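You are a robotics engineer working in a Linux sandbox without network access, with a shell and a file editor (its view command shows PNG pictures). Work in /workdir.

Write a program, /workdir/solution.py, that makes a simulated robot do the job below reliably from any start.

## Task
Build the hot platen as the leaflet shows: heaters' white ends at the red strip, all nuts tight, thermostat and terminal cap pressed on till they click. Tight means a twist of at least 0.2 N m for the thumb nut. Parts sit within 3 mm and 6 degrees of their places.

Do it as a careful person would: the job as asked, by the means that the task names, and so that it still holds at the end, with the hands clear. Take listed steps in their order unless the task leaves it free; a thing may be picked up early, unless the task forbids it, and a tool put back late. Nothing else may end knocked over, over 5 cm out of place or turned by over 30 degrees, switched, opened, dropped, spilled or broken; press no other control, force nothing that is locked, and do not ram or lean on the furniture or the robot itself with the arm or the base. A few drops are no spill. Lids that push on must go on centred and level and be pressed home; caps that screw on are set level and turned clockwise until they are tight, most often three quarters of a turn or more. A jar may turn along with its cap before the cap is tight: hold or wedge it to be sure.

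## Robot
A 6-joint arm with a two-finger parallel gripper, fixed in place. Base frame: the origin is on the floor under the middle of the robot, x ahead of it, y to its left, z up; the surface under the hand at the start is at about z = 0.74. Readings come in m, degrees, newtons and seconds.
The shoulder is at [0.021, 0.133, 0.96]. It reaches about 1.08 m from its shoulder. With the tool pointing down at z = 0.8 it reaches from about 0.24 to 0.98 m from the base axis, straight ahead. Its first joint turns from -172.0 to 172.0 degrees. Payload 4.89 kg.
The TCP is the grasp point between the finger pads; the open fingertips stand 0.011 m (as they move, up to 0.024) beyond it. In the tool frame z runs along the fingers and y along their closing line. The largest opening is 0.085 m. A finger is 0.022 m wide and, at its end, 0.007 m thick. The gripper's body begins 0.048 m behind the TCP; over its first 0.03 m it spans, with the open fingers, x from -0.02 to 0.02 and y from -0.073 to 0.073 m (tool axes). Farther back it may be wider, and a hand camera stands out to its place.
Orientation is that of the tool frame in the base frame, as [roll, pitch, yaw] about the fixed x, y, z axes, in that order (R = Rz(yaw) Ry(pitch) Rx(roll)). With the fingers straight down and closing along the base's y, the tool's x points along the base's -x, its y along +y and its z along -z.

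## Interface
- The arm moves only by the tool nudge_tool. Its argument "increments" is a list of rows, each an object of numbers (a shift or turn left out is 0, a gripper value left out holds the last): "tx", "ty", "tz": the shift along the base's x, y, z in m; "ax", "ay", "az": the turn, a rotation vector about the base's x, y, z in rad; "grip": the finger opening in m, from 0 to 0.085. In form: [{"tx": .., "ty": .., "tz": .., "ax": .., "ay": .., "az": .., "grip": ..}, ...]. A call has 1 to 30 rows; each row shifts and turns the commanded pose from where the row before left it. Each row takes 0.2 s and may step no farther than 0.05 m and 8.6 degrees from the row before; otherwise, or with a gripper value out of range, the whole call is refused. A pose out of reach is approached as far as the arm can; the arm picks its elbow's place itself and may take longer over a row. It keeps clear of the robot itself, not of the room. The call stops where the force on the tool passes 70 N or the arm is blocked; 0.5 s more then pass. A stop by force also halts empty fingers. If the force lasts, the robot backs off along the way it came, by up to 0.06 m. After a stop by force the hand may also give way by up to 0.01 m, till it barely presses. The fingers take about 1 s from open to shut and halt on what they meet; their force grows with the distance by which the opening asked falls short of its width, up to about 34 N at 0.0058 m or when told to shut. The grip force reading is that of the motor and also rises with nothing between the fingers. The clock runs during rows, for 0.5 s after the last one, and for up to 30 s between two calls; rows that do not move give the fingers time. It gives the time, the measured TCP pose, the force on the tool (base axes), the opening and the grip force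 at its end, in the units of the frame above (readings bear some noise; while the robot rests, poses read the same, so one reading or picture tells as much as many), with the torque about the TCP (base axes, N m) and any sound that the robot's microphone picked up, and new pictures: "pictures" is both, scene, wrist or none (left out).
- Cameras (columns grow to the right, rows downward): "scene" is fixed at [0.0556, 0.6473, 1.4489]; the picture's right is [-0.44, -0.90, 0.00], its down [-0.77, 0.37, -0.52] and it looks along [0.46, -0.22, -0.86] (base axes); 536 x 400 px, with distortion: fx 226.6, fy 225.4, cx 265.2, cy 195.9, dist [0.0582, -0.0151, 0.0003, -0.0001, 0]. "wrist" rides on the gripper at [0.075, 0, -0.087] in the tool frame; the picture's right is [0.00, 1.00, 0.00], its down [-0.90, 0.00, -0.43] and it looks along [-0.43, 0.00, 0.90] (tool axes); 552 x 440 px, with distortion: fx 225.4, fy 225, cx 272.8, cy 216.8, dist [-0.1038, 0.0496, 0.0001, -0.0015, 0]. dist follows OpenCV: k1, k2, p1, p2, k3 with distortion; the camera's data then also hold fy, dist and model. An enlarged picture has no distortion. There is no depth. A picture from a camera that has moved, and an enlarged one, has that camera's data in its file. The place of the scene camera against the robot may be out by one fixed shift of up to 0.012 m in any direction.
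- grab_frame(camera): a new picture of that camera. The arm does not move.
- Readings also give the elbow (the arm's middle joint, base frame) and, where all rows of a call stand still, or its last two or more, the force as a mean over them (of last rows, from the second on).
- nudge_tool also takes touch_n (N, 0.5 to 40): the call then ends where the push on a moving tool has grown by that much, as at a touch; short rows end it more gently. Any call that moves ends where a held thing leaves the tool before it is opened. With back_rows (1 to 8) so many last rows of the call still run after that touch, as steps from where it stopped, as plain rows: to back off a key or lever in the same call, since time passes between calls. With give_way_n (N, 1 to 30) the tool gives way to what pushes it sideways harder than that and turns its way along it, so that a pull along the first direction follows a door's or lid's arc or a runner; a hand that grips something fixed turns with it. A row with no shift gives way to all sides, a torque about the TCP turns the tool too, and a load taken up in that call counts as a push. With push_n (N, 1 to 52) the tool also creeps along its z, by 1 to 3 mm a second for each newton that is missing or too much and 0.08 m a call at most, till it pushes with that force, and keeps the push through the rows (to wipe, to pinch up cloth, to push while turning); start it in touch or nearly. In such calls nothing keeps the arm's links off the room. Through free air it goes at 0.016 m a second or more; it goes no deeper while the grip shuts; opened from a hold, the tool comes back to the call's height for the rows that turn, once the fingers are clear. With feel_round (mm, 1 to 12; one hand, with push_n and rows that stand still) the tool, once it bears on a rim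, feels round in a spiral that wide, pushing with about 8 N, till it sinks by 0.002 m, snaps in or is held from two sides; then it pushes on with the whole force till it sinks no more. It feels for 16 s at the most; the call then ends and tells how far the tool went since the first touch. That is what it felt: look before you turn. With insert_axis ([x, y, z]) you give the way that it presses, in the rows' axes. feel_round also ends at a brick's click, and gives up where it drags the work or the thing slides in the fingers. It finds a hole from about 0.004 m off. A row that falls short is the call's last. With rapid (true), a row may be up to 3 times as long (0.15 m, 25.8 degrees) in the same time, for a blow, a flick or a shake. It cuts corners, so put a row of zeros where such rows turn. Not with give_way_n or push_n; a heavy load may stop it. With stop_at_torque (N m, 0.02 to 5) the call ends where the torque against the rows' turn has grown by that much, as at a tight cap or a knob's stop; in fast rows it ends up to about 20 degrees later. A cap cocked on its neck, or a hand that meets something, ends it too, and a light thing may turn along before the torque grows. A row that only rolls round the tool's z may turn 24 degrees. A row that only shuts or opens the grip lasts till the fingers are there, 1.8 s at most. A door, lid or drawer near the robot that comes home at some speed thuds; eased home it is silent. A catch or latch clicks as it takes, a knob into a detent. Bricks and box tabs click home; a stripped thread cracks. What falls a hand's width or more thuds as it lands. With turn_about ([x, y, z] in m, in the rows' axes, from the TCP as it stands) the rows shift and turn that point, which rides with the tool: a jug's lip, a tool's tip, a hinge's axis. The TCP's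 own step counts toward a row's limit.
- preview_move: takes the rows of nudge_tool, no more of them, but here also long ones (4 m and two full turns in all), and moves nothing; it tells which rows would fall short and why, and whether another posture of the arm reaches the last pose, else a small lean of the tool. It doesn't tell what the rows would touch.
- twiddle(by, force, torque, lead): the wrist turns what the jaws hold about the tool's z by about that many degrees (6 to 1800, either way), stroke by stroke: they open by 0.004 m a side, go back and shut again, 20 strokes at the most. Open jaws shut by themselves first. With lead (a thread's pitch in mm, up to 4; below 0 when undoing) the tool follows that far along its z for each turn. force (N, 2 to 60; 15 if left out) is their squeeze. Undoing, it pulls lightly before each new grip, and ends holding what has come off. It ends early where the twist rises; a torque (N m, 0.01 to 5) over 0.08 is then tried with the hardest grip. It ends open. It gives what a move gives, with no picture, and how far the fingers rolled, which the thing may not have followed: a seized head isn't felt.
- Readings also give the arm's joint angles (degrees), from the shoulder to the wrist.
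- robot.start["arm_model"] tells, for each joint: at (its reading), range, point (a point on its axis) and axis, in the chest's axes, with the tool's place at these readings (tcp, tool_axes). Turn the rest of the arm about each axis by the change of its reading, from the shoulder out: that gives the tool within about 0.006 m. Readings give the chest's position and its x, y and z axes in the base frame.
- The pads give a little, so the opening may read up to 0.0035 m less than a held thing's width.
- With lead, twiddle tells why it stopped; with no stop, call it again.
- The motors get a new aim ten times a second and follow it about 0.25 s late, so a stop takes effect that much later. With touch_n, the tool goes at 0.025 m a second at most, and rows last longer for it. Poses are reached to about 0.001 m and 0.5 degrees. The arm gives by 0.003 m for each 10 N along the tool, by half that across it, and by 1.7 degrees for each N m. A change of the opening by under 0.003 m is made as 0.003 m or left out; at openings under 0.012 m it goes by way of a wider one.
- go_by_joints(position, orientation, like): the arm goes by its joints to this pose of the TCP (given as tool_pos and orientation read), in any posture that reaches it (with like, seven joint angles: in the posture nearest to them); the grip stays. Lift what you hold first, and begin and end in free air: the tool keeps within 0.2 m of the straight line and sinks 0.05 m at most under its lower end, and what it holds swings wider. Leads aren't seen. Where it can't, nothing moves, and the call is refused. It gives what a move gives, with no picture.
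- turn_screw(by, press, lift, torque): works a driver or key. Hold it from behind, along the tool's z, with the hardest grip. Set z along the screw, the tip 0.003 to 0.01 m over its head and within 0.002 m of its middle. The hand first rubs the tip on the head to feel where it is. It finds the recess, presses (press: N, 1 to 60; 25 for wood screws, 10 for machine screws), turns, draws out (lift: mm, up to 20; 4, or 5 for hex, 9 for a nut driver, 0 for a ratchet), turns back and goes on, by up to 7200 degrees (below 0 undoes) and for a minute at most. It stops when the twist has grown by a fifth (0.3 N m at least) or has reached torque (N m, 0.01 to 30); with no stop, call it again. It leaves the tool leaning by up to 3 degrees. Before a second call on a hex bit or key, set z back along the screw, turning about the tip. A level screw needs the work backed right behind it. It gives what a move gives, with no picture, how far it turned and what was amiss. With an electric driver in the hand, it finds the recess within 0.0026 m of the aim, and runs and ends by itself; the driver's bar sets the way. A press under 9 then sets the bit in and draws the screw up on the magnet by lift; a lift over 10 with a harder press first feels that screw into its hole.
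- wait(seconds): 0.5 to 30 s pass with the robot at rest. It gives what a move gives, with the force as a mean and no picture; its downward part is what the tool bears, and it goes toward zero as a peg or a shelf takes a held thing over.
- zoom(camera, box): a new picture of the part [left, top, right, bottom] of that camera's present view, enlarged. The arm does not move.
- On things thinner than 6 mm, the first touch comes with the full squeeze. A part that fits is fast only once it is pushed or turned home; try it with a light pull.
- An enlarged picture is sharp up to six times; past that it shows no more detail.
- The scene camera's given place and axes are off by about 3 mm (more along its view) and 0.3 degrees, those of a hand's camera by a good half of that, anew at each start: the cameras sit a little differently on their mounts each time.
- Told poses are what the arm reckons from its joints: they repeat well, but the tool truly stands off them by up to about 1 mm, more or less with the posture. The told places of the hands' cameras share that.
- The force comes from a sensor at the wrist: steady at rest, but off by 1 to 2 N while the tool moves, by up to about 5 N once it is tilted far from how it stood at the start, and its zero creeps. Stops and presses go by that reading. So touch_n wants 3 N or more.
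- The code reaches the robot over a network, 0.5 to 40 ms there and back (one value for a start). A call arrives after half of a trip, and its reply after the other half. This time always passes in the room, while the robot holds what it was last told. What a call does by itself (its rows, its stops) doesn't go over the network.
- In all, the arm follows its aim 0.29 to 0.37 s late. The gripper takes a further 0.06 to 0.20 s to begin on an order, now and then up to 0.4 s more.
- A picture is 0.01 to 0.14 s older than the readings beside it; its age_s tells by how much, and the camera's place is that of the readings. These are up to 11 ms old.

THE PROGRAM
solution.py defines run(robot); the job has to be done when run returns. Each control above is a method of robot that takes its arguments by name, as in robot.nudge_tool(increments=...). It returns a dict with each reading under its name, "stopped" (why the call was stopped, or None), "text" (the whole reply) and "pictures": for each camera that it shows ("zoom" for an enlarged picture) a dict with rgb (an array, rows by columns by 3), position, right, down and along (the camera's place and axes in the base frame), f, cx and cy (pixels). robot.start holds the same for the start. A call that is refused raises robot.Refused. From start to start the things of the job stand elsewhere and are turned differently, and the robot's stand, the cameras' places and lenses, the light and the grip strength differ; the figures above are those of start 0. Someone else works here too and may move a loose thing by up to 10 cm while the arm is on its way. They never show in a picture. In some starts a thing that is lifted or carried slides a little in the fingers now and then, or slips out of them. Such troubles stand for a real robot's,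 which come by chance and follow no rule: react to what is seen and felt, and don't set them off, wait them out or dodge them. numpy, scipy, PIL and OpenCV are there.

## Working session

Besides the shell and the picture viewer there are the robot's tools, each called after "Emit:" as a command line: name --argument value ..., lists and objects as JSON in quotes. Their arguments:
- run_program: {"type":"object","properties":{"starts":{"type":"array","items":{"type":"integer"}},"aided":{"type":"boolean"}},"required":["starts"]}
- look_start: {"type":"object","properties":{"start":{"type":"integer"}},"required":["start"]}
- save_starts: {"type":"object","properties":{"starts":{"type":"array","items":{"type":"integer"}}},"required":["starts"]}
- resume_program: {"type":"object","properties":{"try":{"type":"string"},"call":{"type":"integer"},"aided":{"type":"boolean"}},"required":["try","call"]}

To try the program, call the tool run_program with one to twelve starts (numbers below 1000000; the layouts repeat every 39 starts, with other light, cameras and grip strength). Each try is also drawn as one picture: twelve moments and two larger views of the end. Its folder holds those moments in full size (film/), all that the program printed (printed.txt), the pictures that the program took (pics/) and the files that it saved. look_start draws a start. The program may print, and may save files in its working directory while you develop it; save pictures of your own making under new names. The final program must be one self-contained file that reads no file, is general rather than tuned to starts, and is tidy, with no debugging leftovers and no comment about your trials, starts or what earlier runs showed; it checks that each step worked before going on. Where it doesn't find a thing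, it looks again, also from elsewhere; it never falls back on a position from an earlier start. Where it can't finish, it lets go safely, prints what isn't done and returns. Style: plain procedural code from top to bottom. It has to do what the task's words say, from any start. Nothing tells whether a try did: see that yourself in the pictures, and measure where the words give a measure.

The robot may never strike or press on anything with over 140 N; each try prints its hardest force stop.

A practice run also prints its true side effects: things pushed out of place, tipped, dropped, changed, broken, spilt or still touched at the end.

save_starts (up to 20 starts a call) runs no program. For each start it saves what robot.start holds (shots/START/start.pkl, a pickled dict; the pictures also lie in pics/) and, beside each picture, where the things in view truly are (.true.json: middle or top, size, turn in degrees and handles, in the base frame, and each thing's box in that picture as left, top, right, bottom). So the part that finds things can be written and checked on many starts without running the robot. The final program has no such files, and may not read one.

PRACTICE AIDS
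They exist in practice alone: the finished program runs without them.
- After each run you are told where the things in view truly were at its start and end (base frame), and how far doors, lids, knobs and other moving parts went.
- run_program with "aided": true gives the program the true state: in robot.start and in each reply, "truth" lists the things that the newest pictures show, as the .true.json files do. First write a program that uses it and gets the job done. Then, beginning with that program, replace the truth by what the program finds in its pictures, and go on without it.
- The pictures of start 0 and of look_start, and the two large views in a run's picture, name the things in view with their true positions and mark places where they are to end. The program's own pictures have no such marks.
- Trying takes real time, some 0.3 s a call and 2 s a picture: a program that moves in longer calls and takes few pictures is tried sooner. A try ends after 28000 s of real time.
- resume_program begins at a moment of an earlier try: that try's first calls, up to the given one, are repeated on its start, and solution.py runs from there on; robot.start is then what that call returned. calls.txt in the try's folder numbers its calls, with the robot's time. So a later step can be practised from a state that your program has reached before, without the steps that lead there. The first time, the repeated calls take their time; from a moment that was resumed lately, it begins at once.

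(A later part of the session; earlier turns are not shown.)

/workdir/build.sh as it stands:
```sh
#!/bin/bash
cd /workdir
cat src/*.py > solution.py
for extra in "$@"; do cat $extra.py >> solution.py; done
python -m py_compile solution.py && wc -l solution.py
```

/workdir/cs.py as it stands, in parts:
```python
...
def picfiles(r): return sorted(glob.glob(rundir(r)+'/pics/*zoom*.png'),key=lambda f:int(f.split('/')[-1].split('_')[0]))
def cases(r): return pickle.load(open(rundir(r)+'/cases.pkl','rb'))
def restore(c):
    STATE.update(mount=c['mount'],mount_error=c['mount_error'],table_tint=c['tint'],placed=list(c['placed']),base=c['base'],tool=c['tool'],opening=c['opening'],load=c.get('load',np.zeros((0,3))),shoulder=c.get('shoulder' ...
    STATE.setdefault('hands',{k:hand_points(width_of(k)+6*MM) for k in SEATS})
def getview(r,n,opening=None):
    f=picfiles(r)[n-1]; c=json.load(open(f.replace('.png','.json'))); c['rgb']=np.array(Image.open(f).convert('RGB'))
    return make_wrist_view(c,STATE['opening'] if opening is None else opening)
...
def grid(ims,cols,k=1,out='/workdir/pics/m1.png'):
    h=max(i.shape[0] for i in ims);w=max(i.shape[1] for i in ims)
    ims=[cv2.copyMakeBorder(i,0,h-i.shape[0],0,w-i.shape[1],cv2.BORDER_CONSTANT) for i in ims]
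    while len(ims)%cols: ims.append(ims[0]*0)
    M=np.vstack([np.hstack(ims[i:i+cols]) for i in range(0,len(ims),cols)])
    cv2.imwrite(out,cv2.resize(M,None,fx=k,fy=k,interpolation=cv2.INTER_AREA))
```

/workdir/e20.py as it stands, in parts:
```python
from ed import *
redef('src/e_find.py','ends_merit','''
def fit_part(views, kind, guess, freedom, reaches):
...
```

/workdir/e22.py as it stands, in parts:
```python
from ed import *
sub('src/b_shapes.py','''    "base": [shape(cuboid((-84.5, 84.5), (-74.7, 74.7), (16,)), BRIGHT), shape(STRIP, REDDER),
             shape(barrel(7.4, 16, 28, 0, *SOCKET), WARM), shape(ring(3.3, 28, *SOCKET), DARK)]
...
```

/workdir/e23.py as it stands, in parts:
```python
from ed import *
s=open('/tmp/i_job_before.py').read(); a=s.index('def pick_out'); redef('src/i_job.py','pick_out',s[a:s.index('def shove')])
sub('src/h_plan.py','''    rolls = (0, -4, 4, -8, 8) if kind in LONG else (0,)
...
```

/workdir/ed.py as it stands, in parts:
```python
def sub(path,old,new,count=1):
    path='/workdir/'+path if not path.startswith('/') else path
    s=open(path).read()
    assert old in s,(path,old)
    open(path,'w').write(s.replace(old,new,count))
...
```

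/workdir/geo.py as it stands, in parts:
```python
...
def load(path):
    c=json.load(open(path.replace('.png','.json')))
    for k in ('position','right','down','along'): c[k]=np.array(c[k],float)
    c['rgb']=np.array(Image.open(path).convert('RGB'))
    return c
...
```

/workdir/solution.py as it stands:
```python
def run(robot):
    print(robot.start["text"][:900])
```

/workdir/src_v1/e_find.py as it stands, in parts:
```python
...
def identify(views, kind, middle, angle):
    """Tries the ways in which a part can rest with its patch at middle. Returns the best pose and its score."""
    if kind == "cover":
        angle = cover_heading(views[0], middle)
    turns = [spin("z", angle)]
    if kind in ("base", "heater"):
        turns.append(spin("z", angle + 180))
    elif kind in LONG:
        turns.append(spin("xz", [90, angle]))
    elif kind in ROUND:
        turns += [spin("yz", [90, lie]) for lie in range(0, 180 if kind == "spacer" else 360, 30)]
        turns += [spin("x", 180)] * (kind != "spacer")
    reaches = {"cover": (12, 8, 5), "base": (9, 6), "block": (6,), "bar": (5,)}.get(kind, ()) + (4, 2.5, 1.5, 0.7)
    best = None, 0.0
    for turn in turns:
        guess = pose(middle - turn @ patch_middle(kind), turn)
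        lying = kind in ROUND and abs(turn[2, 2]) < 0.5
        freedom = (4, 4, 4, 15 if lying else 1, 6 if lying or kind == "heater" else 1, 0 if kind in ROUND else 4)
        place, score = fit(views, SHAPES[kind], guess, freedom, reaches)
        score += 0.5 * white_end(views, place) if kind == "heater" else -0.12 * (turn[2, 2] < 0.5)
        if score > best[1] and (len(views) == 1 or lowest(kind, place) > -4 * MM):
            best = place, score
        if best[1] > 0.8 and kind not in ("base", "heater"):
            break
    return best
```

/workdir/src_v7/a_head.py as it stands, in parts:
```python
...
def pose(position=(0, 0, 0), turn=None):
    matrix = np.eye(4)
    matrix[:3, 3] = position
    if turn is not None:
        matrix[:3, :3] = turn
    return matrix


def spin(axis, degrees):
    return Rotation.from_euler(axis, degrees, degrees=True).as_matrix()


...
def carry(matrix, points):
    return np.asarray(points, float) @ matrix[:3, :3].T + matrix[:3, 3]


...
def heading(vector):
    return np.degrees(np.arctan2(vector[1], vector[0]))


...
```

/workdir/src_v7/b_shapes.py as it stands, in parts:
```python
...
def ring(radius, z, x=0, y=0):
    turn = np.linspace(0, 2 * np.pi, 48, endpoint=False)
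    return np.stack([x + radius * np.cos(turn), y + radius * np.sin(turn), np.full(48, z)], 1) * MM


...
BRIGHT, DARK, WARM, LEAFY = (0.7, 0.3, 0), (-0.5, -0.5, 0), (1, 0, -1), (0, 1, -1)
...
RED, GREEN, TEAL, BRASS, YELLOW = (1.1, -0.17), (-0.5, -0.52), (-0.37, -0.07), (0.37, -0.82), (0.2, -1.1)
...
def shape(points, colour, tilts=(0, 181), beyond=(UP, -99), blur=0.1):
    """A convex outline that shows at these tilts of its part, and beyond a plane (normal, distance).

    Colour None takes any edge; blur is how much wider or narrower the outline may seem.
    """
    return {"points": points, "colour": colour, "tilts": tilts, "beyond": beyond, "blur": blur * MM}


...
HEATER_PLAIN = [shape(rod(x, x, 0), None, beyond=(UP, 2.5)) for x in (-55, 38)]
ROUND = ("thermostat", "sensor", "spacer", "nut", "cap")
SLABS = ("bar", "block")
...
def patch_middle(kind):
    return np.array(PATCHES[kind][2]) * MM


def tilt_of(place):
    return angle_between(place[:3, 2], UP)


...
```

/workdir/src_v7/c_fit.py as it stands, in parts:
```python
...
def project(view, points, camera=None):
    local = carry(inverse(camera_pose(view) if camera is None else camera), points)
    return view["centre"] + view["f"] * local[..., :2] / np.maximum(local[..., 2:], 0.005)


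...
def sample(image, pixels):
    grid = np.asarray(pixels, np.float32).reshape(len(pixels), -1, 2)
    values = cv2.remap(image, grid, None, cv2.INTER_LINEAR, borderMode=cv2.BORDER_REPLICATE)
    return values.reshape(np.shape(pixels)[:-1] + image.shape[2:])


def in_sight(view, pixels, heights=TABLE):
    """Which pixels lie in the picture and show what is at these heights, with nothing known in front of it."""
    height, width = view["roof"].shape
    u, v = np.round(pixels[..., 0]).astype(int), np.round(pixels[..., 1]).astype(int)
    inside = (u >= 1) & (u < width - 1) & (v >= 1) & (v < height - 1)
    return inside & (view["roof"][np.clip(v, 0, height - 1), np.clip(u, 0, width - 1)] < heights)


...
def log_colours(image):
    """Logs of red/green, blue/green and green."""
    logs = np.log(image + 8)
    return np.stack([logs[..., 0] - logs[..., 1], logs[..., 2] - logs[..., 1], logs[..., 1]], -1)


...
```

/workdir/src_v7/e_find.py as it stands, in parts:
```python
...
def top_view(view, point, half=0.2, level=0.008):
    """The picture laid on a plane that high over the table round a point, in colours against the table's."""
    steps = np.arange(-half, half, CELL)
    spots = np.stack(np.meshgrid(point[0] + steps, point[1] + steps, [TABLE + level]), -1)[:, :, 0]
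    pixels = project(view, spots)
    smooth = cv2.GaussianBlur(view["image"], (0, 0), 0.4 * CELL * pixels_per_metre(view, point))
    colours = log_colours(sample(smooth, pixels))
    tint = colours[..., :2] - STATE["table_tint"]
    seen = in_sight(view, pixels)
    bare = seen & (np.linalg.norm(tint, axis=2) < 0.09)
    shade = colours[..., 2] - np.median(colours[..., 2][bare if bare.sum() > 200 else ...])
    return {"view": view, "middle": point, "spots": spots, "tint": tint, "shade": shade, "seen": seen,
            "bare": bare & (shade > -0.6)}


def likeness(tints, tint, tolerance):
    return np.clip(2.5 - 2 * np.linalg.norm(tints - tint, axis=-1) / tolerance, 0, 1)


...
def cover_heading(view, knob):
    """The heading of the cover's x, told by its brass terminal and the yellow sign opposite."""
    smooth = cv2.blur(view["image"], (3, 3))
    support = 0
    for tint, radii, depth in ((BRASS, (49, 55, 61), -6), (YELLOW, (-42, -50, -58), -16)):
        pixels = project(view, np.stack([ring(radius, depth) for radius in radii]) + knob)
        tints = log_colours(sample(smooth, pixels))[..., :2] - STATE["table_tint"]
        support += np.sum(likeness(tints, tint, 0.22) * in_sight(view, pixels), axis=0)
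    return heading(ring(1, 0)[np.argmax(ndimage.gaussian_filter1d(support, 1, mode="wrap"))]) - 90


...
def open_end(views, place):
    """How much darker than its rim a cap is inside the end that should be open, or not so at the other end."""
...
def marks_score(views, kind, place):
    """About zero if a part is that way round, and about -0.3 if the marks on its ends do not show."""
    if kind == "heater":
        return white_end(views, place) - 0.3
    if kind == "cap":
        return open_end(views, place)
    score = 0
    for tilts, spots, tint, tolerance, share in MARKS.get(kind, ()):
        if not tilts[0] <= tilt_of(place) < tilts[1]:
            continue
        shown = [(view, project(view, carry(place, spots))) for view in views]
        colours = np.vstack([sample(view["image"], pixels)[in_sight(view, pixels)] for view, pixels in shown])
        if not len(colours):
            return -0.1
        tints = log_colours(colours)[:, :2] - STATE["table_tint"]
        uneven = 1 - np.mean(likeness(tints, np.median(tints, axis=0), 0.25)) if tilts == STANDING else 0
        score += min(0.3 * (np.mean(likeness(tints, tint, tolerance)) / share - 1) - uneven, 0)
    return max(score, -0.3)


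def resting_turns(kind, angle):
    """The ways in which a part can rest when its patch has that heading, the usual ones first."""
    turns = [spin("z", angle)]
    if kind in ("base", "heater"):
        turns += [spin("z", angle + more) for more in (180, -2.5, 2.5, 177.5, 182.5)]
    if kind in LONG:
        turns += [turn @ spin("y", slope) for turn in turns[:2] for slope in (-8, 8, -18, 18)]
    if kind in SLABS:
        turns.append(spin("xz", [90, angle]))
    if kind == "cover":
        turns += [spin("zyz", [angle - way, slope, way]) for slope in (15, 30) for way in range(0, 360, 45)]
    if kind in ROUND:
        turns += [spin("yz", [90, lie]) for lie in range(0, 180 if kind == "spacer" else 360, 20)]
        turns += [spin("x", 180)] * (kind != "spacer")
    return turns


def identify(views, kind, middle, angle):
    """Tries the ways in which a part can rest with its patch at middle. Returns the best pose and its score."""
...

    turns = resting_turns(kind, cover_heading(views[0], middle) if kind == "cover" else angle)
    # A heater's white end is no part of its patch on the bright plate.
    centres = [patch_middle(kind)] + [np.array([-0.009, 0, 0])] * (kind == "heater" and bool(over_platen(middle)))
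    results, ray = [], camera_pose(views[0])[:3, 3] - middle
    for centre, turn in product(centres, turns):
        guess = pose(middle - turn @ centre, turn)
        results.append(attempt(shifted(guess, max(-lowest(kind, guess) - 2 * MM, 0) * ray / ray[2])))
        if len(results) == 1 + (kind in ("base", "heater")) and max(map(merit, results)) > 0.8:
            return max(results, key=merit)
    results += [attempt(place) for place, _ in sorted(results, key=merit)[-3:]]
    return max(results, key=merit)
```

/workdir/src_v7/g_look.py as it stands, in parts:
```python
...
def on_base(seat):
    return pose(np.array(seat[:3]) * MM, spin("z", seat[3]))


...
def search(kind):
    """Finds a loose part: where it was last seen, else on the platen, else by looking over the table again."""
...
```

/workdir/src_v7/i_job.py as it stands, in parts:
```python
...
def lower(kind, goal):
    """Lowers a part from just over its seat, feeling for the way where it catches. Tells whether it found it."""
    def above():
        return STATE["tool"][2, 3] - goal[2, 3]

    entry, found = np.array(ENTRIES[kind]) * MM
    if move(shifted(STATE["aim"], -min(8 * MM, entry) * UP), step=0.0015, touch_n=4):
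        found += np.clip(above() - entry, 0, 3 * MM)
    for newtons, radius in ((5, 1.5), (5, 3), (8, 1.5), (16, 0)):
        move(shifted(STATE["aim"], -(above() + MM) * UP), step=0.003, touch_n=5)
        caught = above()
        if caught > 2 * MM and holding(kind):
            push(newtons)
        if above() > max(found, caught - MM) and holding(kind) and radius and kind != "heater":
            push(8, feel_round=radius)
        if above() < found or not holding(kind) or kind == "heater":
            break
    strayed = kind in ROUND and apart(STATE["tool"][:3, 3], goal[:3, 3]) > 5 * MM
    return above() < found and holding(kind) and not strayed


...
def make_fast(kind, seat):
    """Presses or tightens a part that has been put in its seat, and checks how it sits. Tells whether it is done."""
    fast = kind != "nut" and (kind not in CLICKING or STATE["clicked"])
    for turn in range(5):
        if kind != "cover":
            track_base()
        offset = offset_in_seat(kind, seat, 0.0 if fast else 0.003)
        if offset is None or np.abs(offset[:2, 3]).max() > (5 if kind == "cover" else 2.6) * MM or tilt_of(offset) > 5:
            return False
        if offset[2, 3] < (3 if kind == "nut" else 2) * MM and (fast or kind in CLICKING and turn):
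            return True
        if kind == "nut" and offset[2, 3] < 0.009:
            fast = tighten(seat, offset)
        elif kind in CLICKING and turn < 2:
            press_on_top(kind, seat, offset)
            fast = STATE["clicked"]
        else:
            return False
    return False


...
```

View /workdir/pics/m1.png

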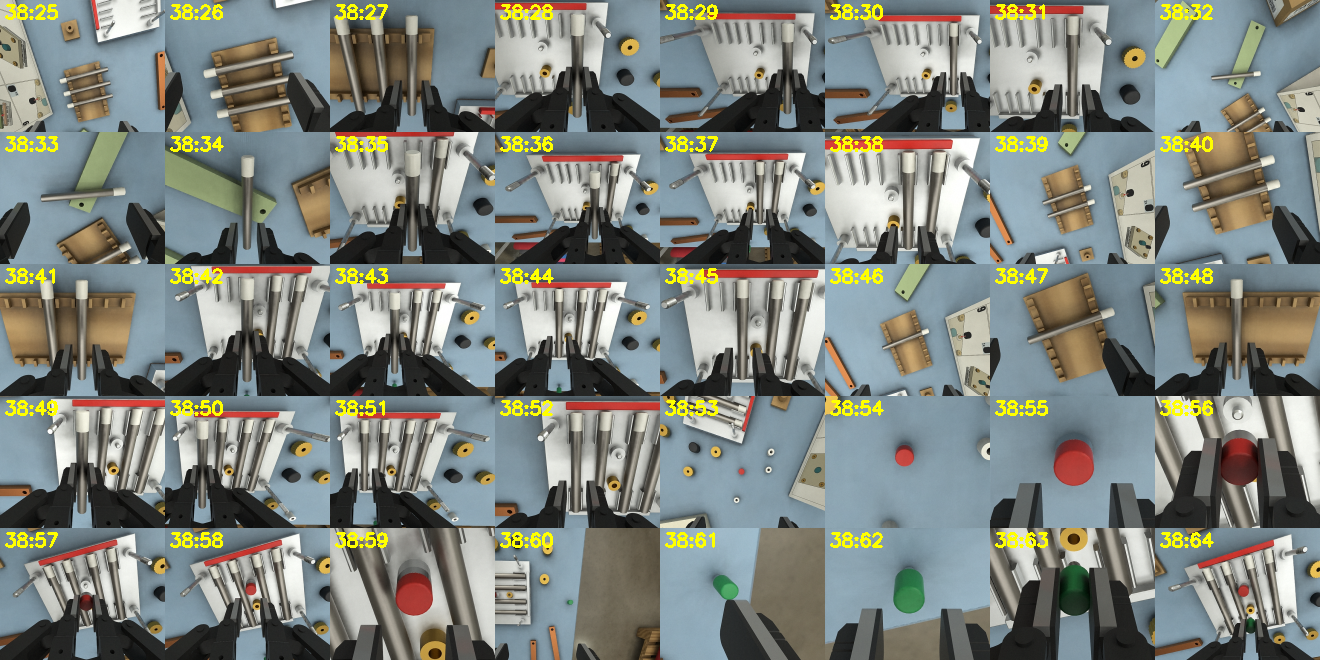

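Emit:
resume_program --try "058_start38" --call 85

```text
start 38: the program ran to its end; ended at 140 s after 0 calls; force stops 0; side effects: platen heater0 is still touched; picture: runs/063_start38/film.png
truly, at the start (base frame, m): cartridge heater middle [0.56, -0.319, 0.758], turned 63.0 degrees; cartridge heater middle [0.605, -0.196, 0.758], turned 91.0 degrees; cartridge heater middle [0.604, -0.16, 0.758], turned 91.0 degrees; cartridge heater middle [0.603, -0.124, 0.758], turned 91.0 degrees; heat sensor middle [0.918, 0.013, 0.754], turned 156.0 degrees; copper clamp bar middle [0.886, -0.142, 0.745], turned 101.0 degrees; insulating block middle [0.645, -0.484, 0.746], turned -162.0 degrees; copper clamp bar middle [0.812, -0.192, 0.745], turned 91.0 degrees; insulating block middle [0.514, -0.345, 0.746], turned -144.0 degrees; platen cover middle [0.733, 0.451, 0.767], turned 118.0 degrees; white spacer middle [0.577, 0.111, 0.747], turned -36.0 degrees; white spacer middle [0.625, 0.262, 0.747], turned -117.0 degrees; white spacer middle [0.567, 0.154, 0.747], turned 157.0 degrees; safety thermostat middle [0.636, 0.18, 0.749], turned 12.0 degrees; terminal cap middle [0.771, 0.16, 0.749], turned 63.0 degrees; thumb nut middle [0.845, 0.073, 0.747], turned -64.0 degrees
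truly, at the end (base frame, m): cartridge heater middle [0.56, -0.319, 0.758], turned 63.0 degrees; cartridge heater middle [0.605, -0.196, 0.758], turned 91.0 degrees; cartridge heater middle [0.604, -0.16, 0.758], turned 91.0 degrees; heat sensor middle [0.918, 0.013, 0.754], turned 156.0 degrees; copper clamp bar middle [0.886, -0.142, 0.745], turned 101.0 degrees; insulating block middle [0.645, -0.484, 0.746], turned -162.0 degrees; copper clamp bar middle [0.812, -0.192, 0.745], turned 91.0 degrees; insulating block middle [0.514, -0.345, 0.746], turned -144.0 degrees; platen cover middle [0.733, 0.451, 0.767], turned 118.0 degrees; heater stand middle [0.604, -0.178, 0.749], turned 91.0 degrees; pad carton middle [0.35, -0.44, 0.78], turned 86.0 degrees; sensor stand middle [0.595, -0.01, 0.75], turned 90.0 degrees; leaflet middle [0.388, -0.005, 0.873], turned 91.0 degrees; heater plate middle [0.73, 0.03, 0.78], turned 90.0 degrees
clock: 139.6
tool_pos: [0.5574, -0.317, 0.7779]
orientation: [-179.9, 9.5, 152.9]
force: [0.5, 0.1, 1.5]
mean force: [0.19, 0.19, 1.83]
moment: [0.0, 0.09, 0.01]
gripper_width: 0.0125
grip_force: 35.8
joint angles: [-46.9, 30.5, 0.0, 115.5, 155.0, 86.9, -19.6]
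elbow: [0.2131, -0.153, 1.326]
joints allow a turn about the tool's z of: [190.0, -150.0]
chest position: [0.0001, 0.0, 0.96]
chest axes: [[1.0, 0.0, 0.0], [0.0, 1.0, 0.0], [0.0, 0.0, 1.0]]
```

Emit:
resume_program --try "058_start38" --call 178

```text
start 38: the program ran to its end; ended at 288 s after 0 calls; force stops 2, the hardest at 70 N; side effects: platen base is still touched; picture: runs/064_start38/film.png
truly, at the start (base frame, m): cartridge heater middle [0.56, -0.319, 0.758], turned 63.0 degrees; cartridge heater middle [0.605, -0.196, 0.758], turned 91.0 degrees; cartridge heater middle [0.604, -0.16, 0.758], turned 91.0 degrees; cartridge heater middle [0.603, -0.124, 0.758], turned 91.0 degrees; heat sensor middle [0.918, 0.013, 0.754], turned 156.0 degrees; copper clamp bar middle [0.886, -0.142, 0.745], turned 101.0 degrees; insulating block middle [0.645, -0.484, 0.746], turned -162.0 degrees; copper clamp bar middle [0.812, -0.192, 0.745], turned 91.0 degrees; insulating block middle [0.514, -0.345, 0.746], turned -144.0 degrees; platen cover middle [0.733, 0.451, 0.767], turned 118.0 degrees; white spacer middle [0.577, 0.111, 0.747], turned -36.0 degrees; white spacer middle [0.625, 0.262, 0.747], turned -117.0 degrees; white spacer middle [0.567, 0.154, 0.747], turned 157.0 degrees; safety thermostat middle [0.636, 0.18, 0.749], turned 12.0 degrees; terminal cap middle [0.771, 0.16, 0.749], turned 63.0 degrees; thumb nut middle [0.845, 0.073, 0.747], turned -64.0 degrees
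truly, at the end (base frame, m): cartridge heater middle [0.707, 0.0, 0.768], turned 0.0 degrees; cartridge heater middle [0.605, -0.196, 0.758], turned 91.0 degrees; cartridge heater middle [0.73, 0.017, 0.771], turned 93.0 degrees; cartridge heater middle [0.73, 0.078, 0.762], turned 90.0 degrees; heat sensor middle [0.918, 0.013, 0.754], turned 156.0 degrees; copper clamp bar middle [0.886, -0.142, 0.745], turned 101.0 degrees; insulating block middle [0.645, -0.484, 0.746], turned -162.0 degrees; copper clamp bar middle [0.812, -0.192, 0.745], turned 91.0 degrees; insulating block middle [0.514, -0.345, 0.746], turned -144.0 degrees; platen cover middle [0.733, 0.451, 0.767], turned 118.0 degrees; white spacer middle [0.577, 0.111, 0.747], turned -36.0 degrees; white spacer middle [0.898, 0.209, 0.747], turned 167.0 degrees; white spacer middle [0.625, 0.262, 0.747], turned -117.0 degrees; white spacer middle [0.567, 0.154, 0.747], turned 157.0 degrees; safety thermostat middle [0.636, 0.18, 0.749], turned 12.0 degrees; terminal cap middle [0.771, 0.16, 0.749], turned 63.0 degrees
clock: 288.4
tool_pos: [0.7096, 0.0311, 0.7958]
orientation: [179.6, 0.1, 165.0]
force: [-6.0, 0.6, 21.7]
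mean force: [-2.68, 0.2, 10.27]
moment: [0.01, 0.09, 0.01]
gripper_width: 0.0
grip_force: 25.9
joint angles: [-9.3, 35.9, 0.0, 97.0, 133.0, 89.6, 5.7]
elbow: [0.3071, -0.033, 1.304]
joints allow a turn about the tool's z of: [170.0, -180.0]
chest position: [-0.0004, 0.0, 0.96]
chest axes: [[1.0, 0.0, 0.0006], [0.0, 1.0, 0.0], [-0.0006, 0.0, 1.0]]
stops so far: 2, the hardest at 70 N
```

Emit:
resume_program --try "058_start38" --call 101

```text
start 38: the program ran to its end; ended at 167 s after 0 calls; force stops 1, the hardest at 70 N; side effects: none; picture: runs/065_start38/film.png
truly, at the start (base frame, m): cartridge heater middle [0.56, -0.319, 0.758], turned 63.0 degrees; cartridge heater middle [0.605, -0.196, 0.758], turned 91.0 degrees; cartridge heater middle [0.604, -0.16, 0.758], turned 91.0 degrees; cartridge heater middle [0.603, -0.124, 0.758], turned 91.0 degrees; heat sensor middle [0.918, 0.013, 0.754], turned 156.0 degrees; copper clamp bar middle [0.886, -0.142, 0.745], turned 101.0 degrees; insulating block middle [0.645, -0.484, 0.746], turned -162.0 degrees; copper clamp bar middle [0.812, -0.192, 0.745], turned 91.0 degrees; insulating block middle [0.514, -0.345, 0.746], turned -144.0 degrees; platen cover middle [0.733, 0.451, 0.767], turned 118.0 degrees; white spacer middle [0.577, 0.111, 0.747], turned -36.0 degrees; white spacer middle [0.625, 0.262, 0.747], turned -117.0 degrees; white spacer middle [0.567, 0.154, 0.747], turned 157.0 degrees; safety thermostat middle [0.636, 0.18, 0.749], turned 12.0 degrees; terminal cap middle [0.771, 0.16, 0.749], turned 63.0 degrees; thumb nut middle [0.845, 0.073, 0.747], turned -64.0 degrees
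truly, at the end (base frame, m): cartridge heater middle [0.73, 0.049, 0.762], turned 90.0 degrees; cartridge heater middle [0.605, -0.196, 0.758], turned 91.0 degrees; cartridge heater middle [0.604, -0.16, 0.758], turned 91.0 degrees; cartridge heater middle [0.73, 0.078, 0.762], turned 90.0 degrees; heat sensor middle [0.918, 0.013, 0.754], turned 156.0 degrees; copper clamp bar middle [0.886, -0.142, 0.745], turned 101.0 degrees; insulating block middle [0.645, -0.484, 0.746], turned -162.0 degrees; copper clamp bar middle [0.812, -0.192, 0.745], turned 91.0 degrees; insulating block middle [0.514, -0.345, 0.746], turned -144.0 degrees; platen cover middle [0.733, 0.451, 0.767], turned 118.0 degrees; white spacer middle [0.577, 0.111, 0.747], turned -36.0 degrees; white spacer middle [0.898, 0.209, 0.747], turned 167.0 degrees; white spacer middle [0.625, 0.262, 0.747], turned -117.0 degrees; white spacer middle [0.567, 0.154, 0.747], turned 157.0 degrees; safety thermostat middle [0.636, 0.18, 0.749], turned 12.0 degrees; terminal cap middle [0.771, 0.16, 0.749], turned 63.0 degrees
clock: 166.8
tool_pos: [0.7267, 0.0486, 0.8276]
orientation: [180.0, 9.7, 179.8]
force: [0.5, 0.3, -0.3]
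mean force: [0.34, 0.3, -0.08]
moment: [-0.06, 0.08, -0.01]
gripper_width: 0.0185
grip_force: 0.0
joint angles: [-7.9, 32.6, 0.0, 100.6, 142.8, 88.7, -7.6]
elbow: [0.2881, -0.024, 1.318]
joints allow a turn about the tool's z of: [180.0, -160.0]
chest position: [0.0001, 0.0, 0.96]
chest axes: [[1.0, 0.0, 0.0], [0.0, 1.0, 0.0], [0.0, 0.0, 1.0]]
stops so far: 1, the hardest at 70 N
```

Emit:
resume_program --try "058_start38" --call 87

```text
start 38: the program ran to its end; ended at 148 s after 0 calls; force stops 0; side effects: platen heater0 is still touched; picture: runs/066_start38/film.png
truly, at the start (base frame, m): cartridge heater middle [0.56, -0.319, 0.758], turned 63.0 degrees; cartridge heater middle [0.605, -0.196, 0.758], turned 91.0 degrees; cartridge heater middle [0.604, -0.16, 0.758], turned 91.0 degrees; cartridge heater middle [0.603, -0.124, 0.758], turned 91.0 degrees; heat sensor middle [0.918, 0.013, 0.754], turned 156.0 degrees; copper clamp bar middle [0.886, -0.142, 0.745], turned 101.0 degrees; insulating block middle [0.645, -0.484, 0.746], turned -162.0 degrees; copper clamp bar middle [0.812, -0.192, 0.745], turned 91.0 degrees; insulating block middle [0.514, -0.345, 0.746], turned -144.0 degrees; platen cover middle [0.733, 0.451, 0.767], turned 118.0 degrees; white spacer middle [0.577, 0.111, 0.747], turned -36.0 degrees; white spacer middle [0.625, 0.262, 0.747], turned -117.0 degrees; white spacer middle [0.567, 0.154, 0.747], turned 157.0 degrees; safety thermostat middle [0.636, 0.18, 0.749], turned 12.0 degrees; terminal cap middle [0.771, 0.16, 0.749], turned 63.0 degrees; thumb nut middle [0.845, 0.073, 0.747], turned -64.0 degrees
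truly, at the end (base frame, m): cartridge heater middle [0.725, 0.034, 0.845], turned 89.0 degrees; cartridge heater middle [0.605, -0.196, 0.758], turned 91.0 degrees; cartridge heater middle [0.604, -0.16, 0.758], turned 91.0 degrees; cartridge heater middle [0.73, 0.078, 0.762], turned 90.0 degrees; heat sensor middle [0.918, 0.013, 0.754], turned 156.0 degrees; copper clamp bar middle [0.886, -0.142, 0.745], turned 101.0 degrees; insulating block middle [0.645, -0.484, 0.746], turned -162.0 degrees; copper clamp bar middle [0.812, -0.192, 0.745], turned 91.0 degrees; insulating block middle [0.514, -0.345, 0.746], turned -144.0 degrees; platen cover middle [0.733, 0.451, 0.767], turned 118.0 degrees; white spacer middle [0.577, 0.111, 0.747], turned -36.0 degrees; white spacer middle [0.898, 0.209, 0.747], turned 167.0 degrees; white spacer middle [0.625, 0.262, 0.747], turned -117.0 degrees; white spacer middle [0.567, 0.154, 0.747], turned 157.0 degrees; safety thermostat middle [0.636, 0.18, 0.749], turned 12.0 degrees; terminal cap middle [0.771, 0.16, 0.749], turned 63.0 degrees
clock: 147.8
tool_pos: [0.7212, 0.0342, 0.8648]
orientation: [-179.9, 10.8, 178.7]
force: [0.5, -0.2, -0.2]
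moment: [0.02, 0.07, 0.01]
gripper_width: 0.0125
grip_force: 35.3
joint angles: [-9.2, 28.4, 0.0, 101.2, 140.3, 88.6, -7.8]
elbow: [0.2609, -0.0248, 1.334]
joints allow a turn about the tool's z of: [180.0, -160.0]
chest position: [0.0001, 0.0, 0.96]
chest axes: [[1.0, 0.0, 0.0], [0.0, 1.0, 0.0], [0.0, 0.0, 1.0]]
```

Emit:
resume_program --try "058_start38" --call 98

```text
start 38: the program ran to its end; ended at 162 s after 0 calls; force stops 1, the hardest at 70 N; side effects: platen heater0 is still touched; picture: runs/067_start38/film.png
truly, at the start (base frame, m): cartridge heater middle [0.56, -0.319, 0.758], turned 63.0 degrees; cartridge heater middle [0.605, -0.196, 0.758], turned 91.0 degrees; cartridge heater middle [0.604, -0.16, 0.758], turned 91.0 degrees; cartridge heater middle [0.603, -0.124, 0.758], turned 91.0 degrees; heat sensor middle [0.918, 0.013, 0.754], turned 156.0 degrees; copper clamp bar middle [0.886, -0.142, 0.745], turned 101.0 degrees; insulating block middle [0.645, -0.484, 0.746], turned -162.0 degrees; copper clamp bar middle [0.812, -0.192, 0.745], turned 91.0 degrees; insulating block middle [0.514, -0.345, 0.746], turned -144.0 degrees; platen cover middle [0.733, 0.451, 0.767], turned 118.0 degrees; white spacer middle [0.577, 0.111, 0.747], turned -36.0 degrees; white spacer middle [0.625, 0.262, 0.747], turned -117.0 degrees; white spacer middle [0.567, 0.154, 0.747], turned 157.0 degrees; safety thermostat middle [0.636, 0.18, 0.749], turned 12.0 degrees; terminal cap middle [0.771, 0.16, 0.749], turned 63.0 degrees; thumb nut middle [0.845, 0.073, 0.747], turned -64.0 degrees
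truly, at the end (base frame, m): cartridge heater middle [0.731, 0.048, 0.762], turned 90.0 degrees; cartridge heater middle [0.605, -0.196, 0.758], turned 91.0 degrees; cartridge heater middle [0.604, -0.16, 0.758], turned 91.0 degrees; cartridge heater middle [0.73, 0.078, 0.762], turned 90.0 degrees; heat sensor middle [0.918, 0.013, 0.754], turned 156.0 degrees; copper clamp bar middle [0.886, -0.142, 0.745], turned 101.0 degrees; insulating block middle [0.645, -0.484, 0.746], turned -162.0 degrees; copper clamp bar middle [0.812, -0.192, 0.745], turned 91.0 degrees; insulating block middle [0.514, -0.345, 0.746], turned -144.0 degrees; platen cover middle [0.733, 0.451, 0.767], turned 118.0 degrees; white spacer middle [0.577, 0.111, 0.747], turned -36.0 degrees; white spacer middle [0.625, 0.262, 0.747], turned -117.0 degrees; white spacer middle [0.567, 0.154, 0.747], turned 157.0 degrees; safety thermostat middle [0.636, 0.18, 0.749], turned 12.0 degrees; terminal cap middle [0.771, 0.16, 0.749], turned 63.0 degrees; thumb nut middle [0.845, 0.073, 0.747], turned -64.0 degrees
clock: 162.3
tool_pos: [0.7269, 0.0487, 0.7818]
orientation: [180.0, 9.8, 179.8]
force: [0.8, 0.1, 0.5]
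moment: [-0.04, 0.03, 0.01]
gripper_width: 0.0125
grip_force: 35.3
joint angles: [-7.9, 37.2, 0.0, 101.7, 148.6, 88.7, -7.6]
elbow: [0.3149, -0.0278, 1.299]
joints allow a turn about the tool's z of: [180.0, -160.0]
chest position: [0.0001, 0.0, 0.96]
chest axes: [[1.0, 0.0, 0.0], [0.0, 1.0, 0.0], [0.0, 0.0, 1.0]]
stops so far: 1, the hardest at 70 N
stopped in row 3: the force on the tool passed its limit at 70 N (the readings are from after the stop); the commanded pose is now the measured one
```

```bash
cd /workdir && ./build.sh && cat > t70.py <<'E'
from cs import *
import os
D=[]
for f in sorted(glob.glob('/workdir/runs/*/cases.pkl')):
    r=f.split('/')[-2]
    if not picfiles(r): continue
    try: C=pickle.load(open(f,'rb'))
    except Exception as e: continue
    for c in C:
        if c['args'] and isinstance(c['args'][0],str) and c['args'][0]=='cover' and c.get('truth') and c['name'] in('inspect','refit','measure_held','offset_in_seat'):
            D.append((r,c))
pickle.dump(D,open('/tmp/covers.pkl','wb'))
print(len(D),len({r for r,c in D}),D[0][1]['truth'])
from collections import Counter
print(Counter(c['name'] for r,c in D), Counter(r[:3] for r,c in D))
ims=[]
for r,c in [d for d in D if d[1]['name']=='inspect'][::5]:
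    restore(c); v=getview(r,c['pic']-1,0.085); P=c['result']
    g=np.stack(np.meshgrid(np.arange(-30,30,.5),np.arange(80,-80,-.5),[27]),-1)[:,:,0]*MM
    ims.append(np.uint8(sample(v['image'],project(v,carry(P,g))))[:,:,::-1])
grid(ims,11)
E
python t70.py
```

```text
1827 solution.py
306 73 {'name': 'platen cover', 'centre': [0.826, 0.225, 0.767], 'size': [0.18, 0.16, 0.055], 'yaw': 163.0, 'tilt': 0, 'foot_top_z': [0.74, 0.795]}
Counter({'inspect': 79, 'refit': 79, 'measure_held': 75, 'offset_in_seat': 73}) Counter({'057': 54, '054': 52, '045': 48, '042': 44, '046': 44, '048': 40, '059': 24})
```

View /workdir/pics/m1.png

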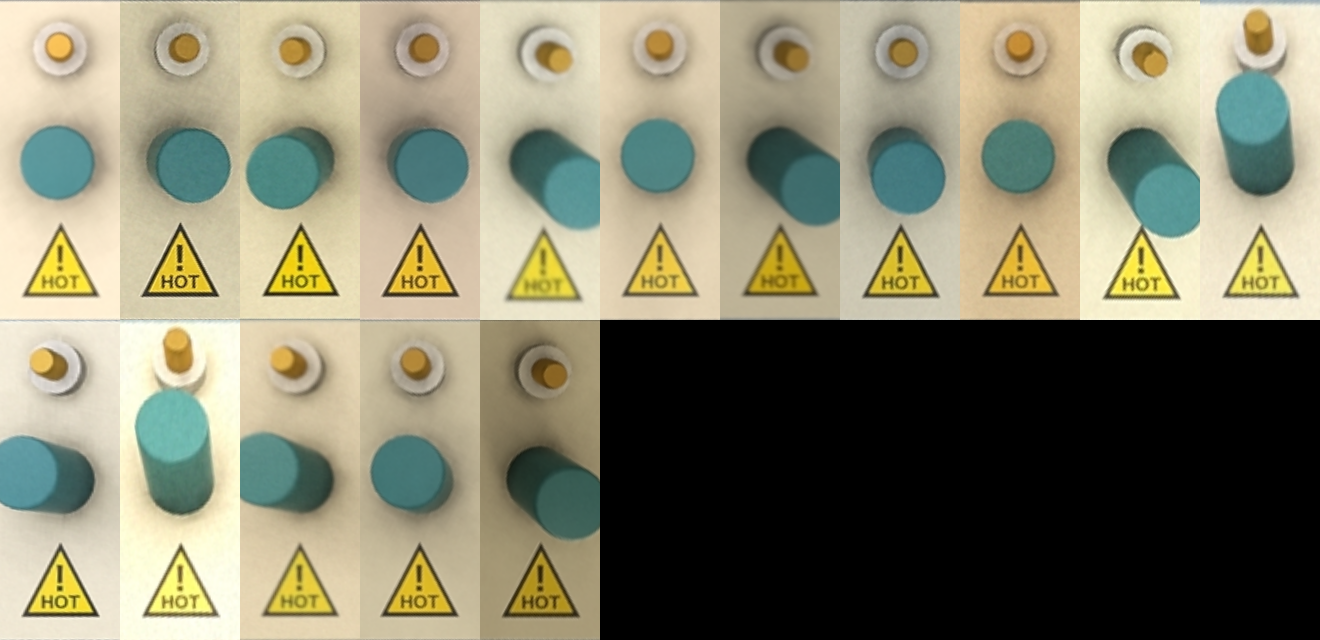

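```bash
cd /workdir && cat > t71.py <<'E'
from cs import *
D=pickle.load(open('/tmp/covers.pkl','rb'))
SG=shape(np.array([(0,-31.3,27),(-19.6,-68.2,27),(19.6,-68.2,27)])*MM,DARK,blur=0.5)
R={}
for r,c in D:
    restore(c); n=c['name']
    if n=='inspect': P=c['result']; V=[('wide',[getview(r,c['pic']-1,.085)]),('both',[getview(r,c['pic']-1,.085),getview(r,c['pic'],.085)])]
    else:
        v=getview(r,c['pic']); V=[(n,[v])]
        P=c['result'] if n=='refit' else v['tool']@c['result'] if n=='measure_held' else c['base_after']@on_base(SEATS['cover'][0])@c['result']
    if abs((heading(P[:3,0])-c['truth']['yaw']+180)%360-180)>90: P=P@pose(turn=spin('z',180)); print('reversed',r,n)
    for k,vs in V:
        a,b=(fit(vs,[SG],P@pose(turn=spin('z',t)),(1,1,0,0,0,0),NARROW)[1] for t in (0,180))
        R.setdefault(k,[]).append((a,b))
for k,x in R.items():
    x=np.array(x); print(k,len(x),'right',np.percentile(x[:,0],[0,5,25,50,100]),'wrong',np.percentile(x[:,1],[0,50,75,95,100]),'diff',np.sort(x[:,0]-x[:,1])[:8])
E
python t71.py
```

```text
reversed 059_start155 inspect
reversed 059_start155 refit
reversed 059_start155 measure_held
reversed 059_start155 offset_in_seat
reversed 059_start38 inspect
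reversed 059_start38 refit
reversed 059_start38 measure_held
reversed 059_start38 offset_in_seat
reversed 059_start77 inspect
reversed 059_start77 refit
reversed 059_start77 measure_held
reversed 059_start77 offset_in_seat
wide 79 right [0.66 1.   1.   1.   1.  ] wrong [0.07 0.21 0.26 0.32 0.35] diff [0.34 0.64 0.65 0.67 0.68 0.68 0.69 0.69]
both 79 right [0.59 0.88 0.99 1.   1.  ] wrong [0.1  0.24 0.28 0.32 0.38] diff [0.31 0.5  0.54 0.58 0.64 0.64 0.64 0.66]
refit 79 right [0.43 0.77 0.95 1.   1.  ] wrong [0.   0.2  0.26 0.33 0.38] diff [0.25 0.34 0.46 0.52 0.52 0.54 0.55 0.55]
measure_held 75 right [0.   0.   0.53 1.   1.  ] wrong [0.   0.16 0.21 0.24 0.4 ] diff [-0.23 -0.22 -0.21 -0.19 -0.17 -0.16 -0.16 -0.14]
offset_in_seat 73 right [0.63 0.8  1.   1.   1.  ] wrong [0.   0.21 0.26 0.32 0.39] diff [0.34 0.48 0.53 0.54 0.57 0.58 0.61 0.64]
```

```bash
cd /workdir && python - <<'E'
from ed import sub,redef
sub('src/b_shapes.py','''ROUND = ("thermostat",''','''HOT_SIGN = shape(np.array([(0, -31.3, 27), (-19.6, -68.2, 27), (19.6, -68.2, 27)]) * MM, DARK, blur=0.5)
ROUND = ("thermostat",''')
sub('src/e_find.py','''        return open_end(views, place)
    score = 0
''','''        return open_end(views, place)
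    if kind == "cover":
        return np.clip(fit(views, [HOT_SIGN], place, (1, 1, 0, 0, 0, 0), NARROW)[1] - 0.68, -0.3, 0)
    score = 0
''')
sub('src/e_find.py','''        turns += [spin("zyz", [angle - way, slope, way]) for slope in (15, 30) for way in range(0, 360, 45)]
''','''        turns.append(spin("z", angle + 180))
        turns += [spin("zyz", [-way, slope, way]) @ turn
                  for turn in turns for slope in (15, 30) for way in range(0, 360, 45)]
''')
sub('src/e_find.py','''1 + (kind in ("base", "heater")) and''','''1 + (kind in ("base", "heater", "cover")) and''')
sub('src/e_find.py','''    """The heading of the cover's x, told by its brass terminal and the yellow sign opposite."""''','''    """The heading of the cover's x but for a half turn, told by its brass terminal and the yellow sign opposite."""''')
sub('src/i_job.py','''-(above() + MM) * UP), step=0.003, touch_n=5)''','''-(above() + MM) * UP), step=0.0015 if kind == "heater" else 0.003, touch_n=5)''')
E
cat > t72.py <<'E'
from cs import *
D=[d for d in pickle.load(open('/tmp/covers.pkl','rb')) if d[1]['name']=='inspect']
def ch(view,knob,tol):
    smooth = cv2.blur(view["image"], (3, 3)); support = 0
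    for tint, radii, depth in ((BRASS, (49, 55, 61), -6), (YELLOW, (-42, -50, -58), -16)):
        pixels = project(view, np.stack([ring(radius, depth) for radius in radii]) + knob)
        tints = log_colours(sample(smooth, pixels))[..., :2] - STATE["table_tint"]
        support += np.sum(likeness(tints, tint, tol) * in_sight(view, pixels), axis=0)
    return ndimage.gaussian_filter1d(support, 1, mode="wrap")
for gain in (1,1.3):
  for tol in (.22,.3,.36,.42):
    M=[]
    for r,c in D:
        restore(c); v=getview(r,c['pic']-1,.085); v['image']=np.minimum(v['image']*gain,255); s=ch(v,carry(c['result'],patch_middle('cover')),tol)
        e=np.abs((np.arange(48)*7.5-90-c['truth']['yaw']+90)%180-90)
        M.append((e[np.argmax(s)],s[e<10].max(),s[e>30].max()))
    M=np.array(M); print(gain,tol,'err',np.sort(M[:,0])[-4:],'peak',np.sort(M[:,1])[:3],'other',np.sort(M[:,2])[-3:])
E
python t72.py; python - <<'E'
import glob,re,numpy as np
Z={}
for f in glob.glob('/workdir/runs/0[45]*/log.txt'):
    last=None
    for l in open(f):
        m=re.search(r'offset_in_seat (\w+) .*-> \[(.*?)\]',l)
        if m: last=(m[1],float(m[2].split()[2]))
        if 'finish  -> True' in l and last: Z.setdefault(last[0],[]).append(last[1])
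for k,z in Z.items(): z=np.sort(z); print(k,len(z),z[:6],z[-3:])
E
grep -l press_on_top runs/0[45]*/log.txt | tr '\n' ' '
```

```text
1 0.22 err [4.  4.  4.5 5.5] peak [0.74 0.77 1.22] other [0.1  0.1  0.11]
1 0.3 err [4.  4.  4.  5.5] peak [1.02 1.45 1.47] other [0.15 0.17 0.17]
1 0.36 err [3.5 4.  4.  4. ] peak [1.36 1.89 1.9 ] other [0.17 0.17 0.18]
1 0.42 err [4.  4.  8.5 8.5] peak [1.74 2.12 2.21] other [0.17 0.18 0.18]
1.3 0.22 err [4.5 5.  5.5 5.5] peak [0.64 0.64 0.73] other [0.07 0.08 0.11]
1.3 0.3 err [3.5 4.  4.  4. ] peak [0.79 0.93 1.06] other [0.13 0.16 0.17]
1.3 0.36 err [3.5 4.  4.  4. ] peak [1.19 1.32 1.39] other [0.16 0.18 0.18]
1.3 0.42 err [3.5 3.5 4.  4. ] peak [1.48 1.58 1.76] other [0.17 0.18 0.18]
heater 353 [-1.1 -1.  -0.9 -0.9 -0.8 -0.8] [0.9 0.9 0.9]
thermostat 87 [0.2 0.2 0.3 0.3 0.3 0.4] [0.9 0.9 0.9]
sensor 87 [-0.6 -0.6 -0.6 -0.6 -0.5 -0.5] [0.7 0.7 1.2]
bar 172 [-0.7 -0.7 -0.6 -0.6 -0.6 -0.6] [0.4 0.5 0.9]
block 172 [-0.3 -0.3 -0.3 -0.3 -0.2 -0.2] [0.8 0.9 1.1]
spacer 343 [-0.9 -0.8 -0.7 -0.7 -0.5 -0.5] [1.3 1.3 1.4]
cover 84 [-0.8 -0.7 -0.6 -0.6 -0.5 -0.5] [0.4 0.4 0.5]
nut 335 [-1.7 -1.6 -1.5 -1.3 -1.2 -1.2] [1.9 2.  2.2]
cap 83 [-5.  -4.2 -4.1 -0.3 -0.3 -0.3] [0.7 0.7 0.7]
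runs/041_start53/log.txt runs/045_start92/log.txt runs/048_start157/log.txt runs/059_start155/log.txt runs/059_start38/log.txt runs/059_start77/log.txt 
```

```bash
cd /workdir && python - <<'E'
from ed import sub,redef
sub('src/e_find.py','likeness(tints, tint, 0.22)','likeness(tints, tint, 0.36)')
sub('src/i_job.py','''        if offset is None or np.abs(offset[:2, 3]).max() > (5 if kind == "cover" else 2.6) * MM or tilt_of(offset) > 5:
            return False
''','''        if offset is None or np.abs(offset[:2, 3]).max() > (5 if kind == "cover" else 2.6) * MM:
            return False
        if offset[2, 3] < -3 * MM or tilt_of(offset) > 5:
            return False
''')
E
cat > t73.py <<'E'
from cs import *
import time
D=pickle.load(open('/tmp/covers.pkl','rb')); M=[];K=[]
for r,c in D:
    restore(c)
    if c['name']=='inspect':
        vs=[getview(r,c['pic']-k,.085) for k in (1,0)]; mid=carry(c['result'],patch_middle('cover'))+np.random.randn(3)*.0015; row=[]
        for V in (vs[:1],vs):
            t=time.time(); P,s=identify(V,'cover',mid,0); row+=[abs((heading(P[:3,0])-c['truth']['yaw']+180)%360-180),s,time.time()-t]
        M.append(row)
    if c['name']=='offset_in_seat':
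        K.append(round(marks_score([getview(r,c['pic'])],'cover',c['base_after']@on_base(SEATS['cover'][0])@c['result']),2))
M=np.array(M); print(M.min(0),M.max(0),np.sort(K)[:8])
E
python t73.py
cat > revcover.py <<'E'


# throwaway: the cover is put on backwards once
_add_part0 = add_part
def add_part(kind, place, tops):
    if kind == "cover" and not _D.get("rev"):
        _D["rev"] = True; place = place @ pose(turn=spin("z", 180))
    return _add_part0(kind, place, tops)
del SEATS["nut"][1:]
E
./build.sh dev revcover; awk 'length>120' src/*.py
```

```text
[0.   0.76 0.08 0.01 0.75 0.15] [0.86 1.   1.65 0.85 1.   2.97] [-0.3  -0.3  -0.3  -0.05  0.    0.    0.    0.  ]
1964 solution.py
```

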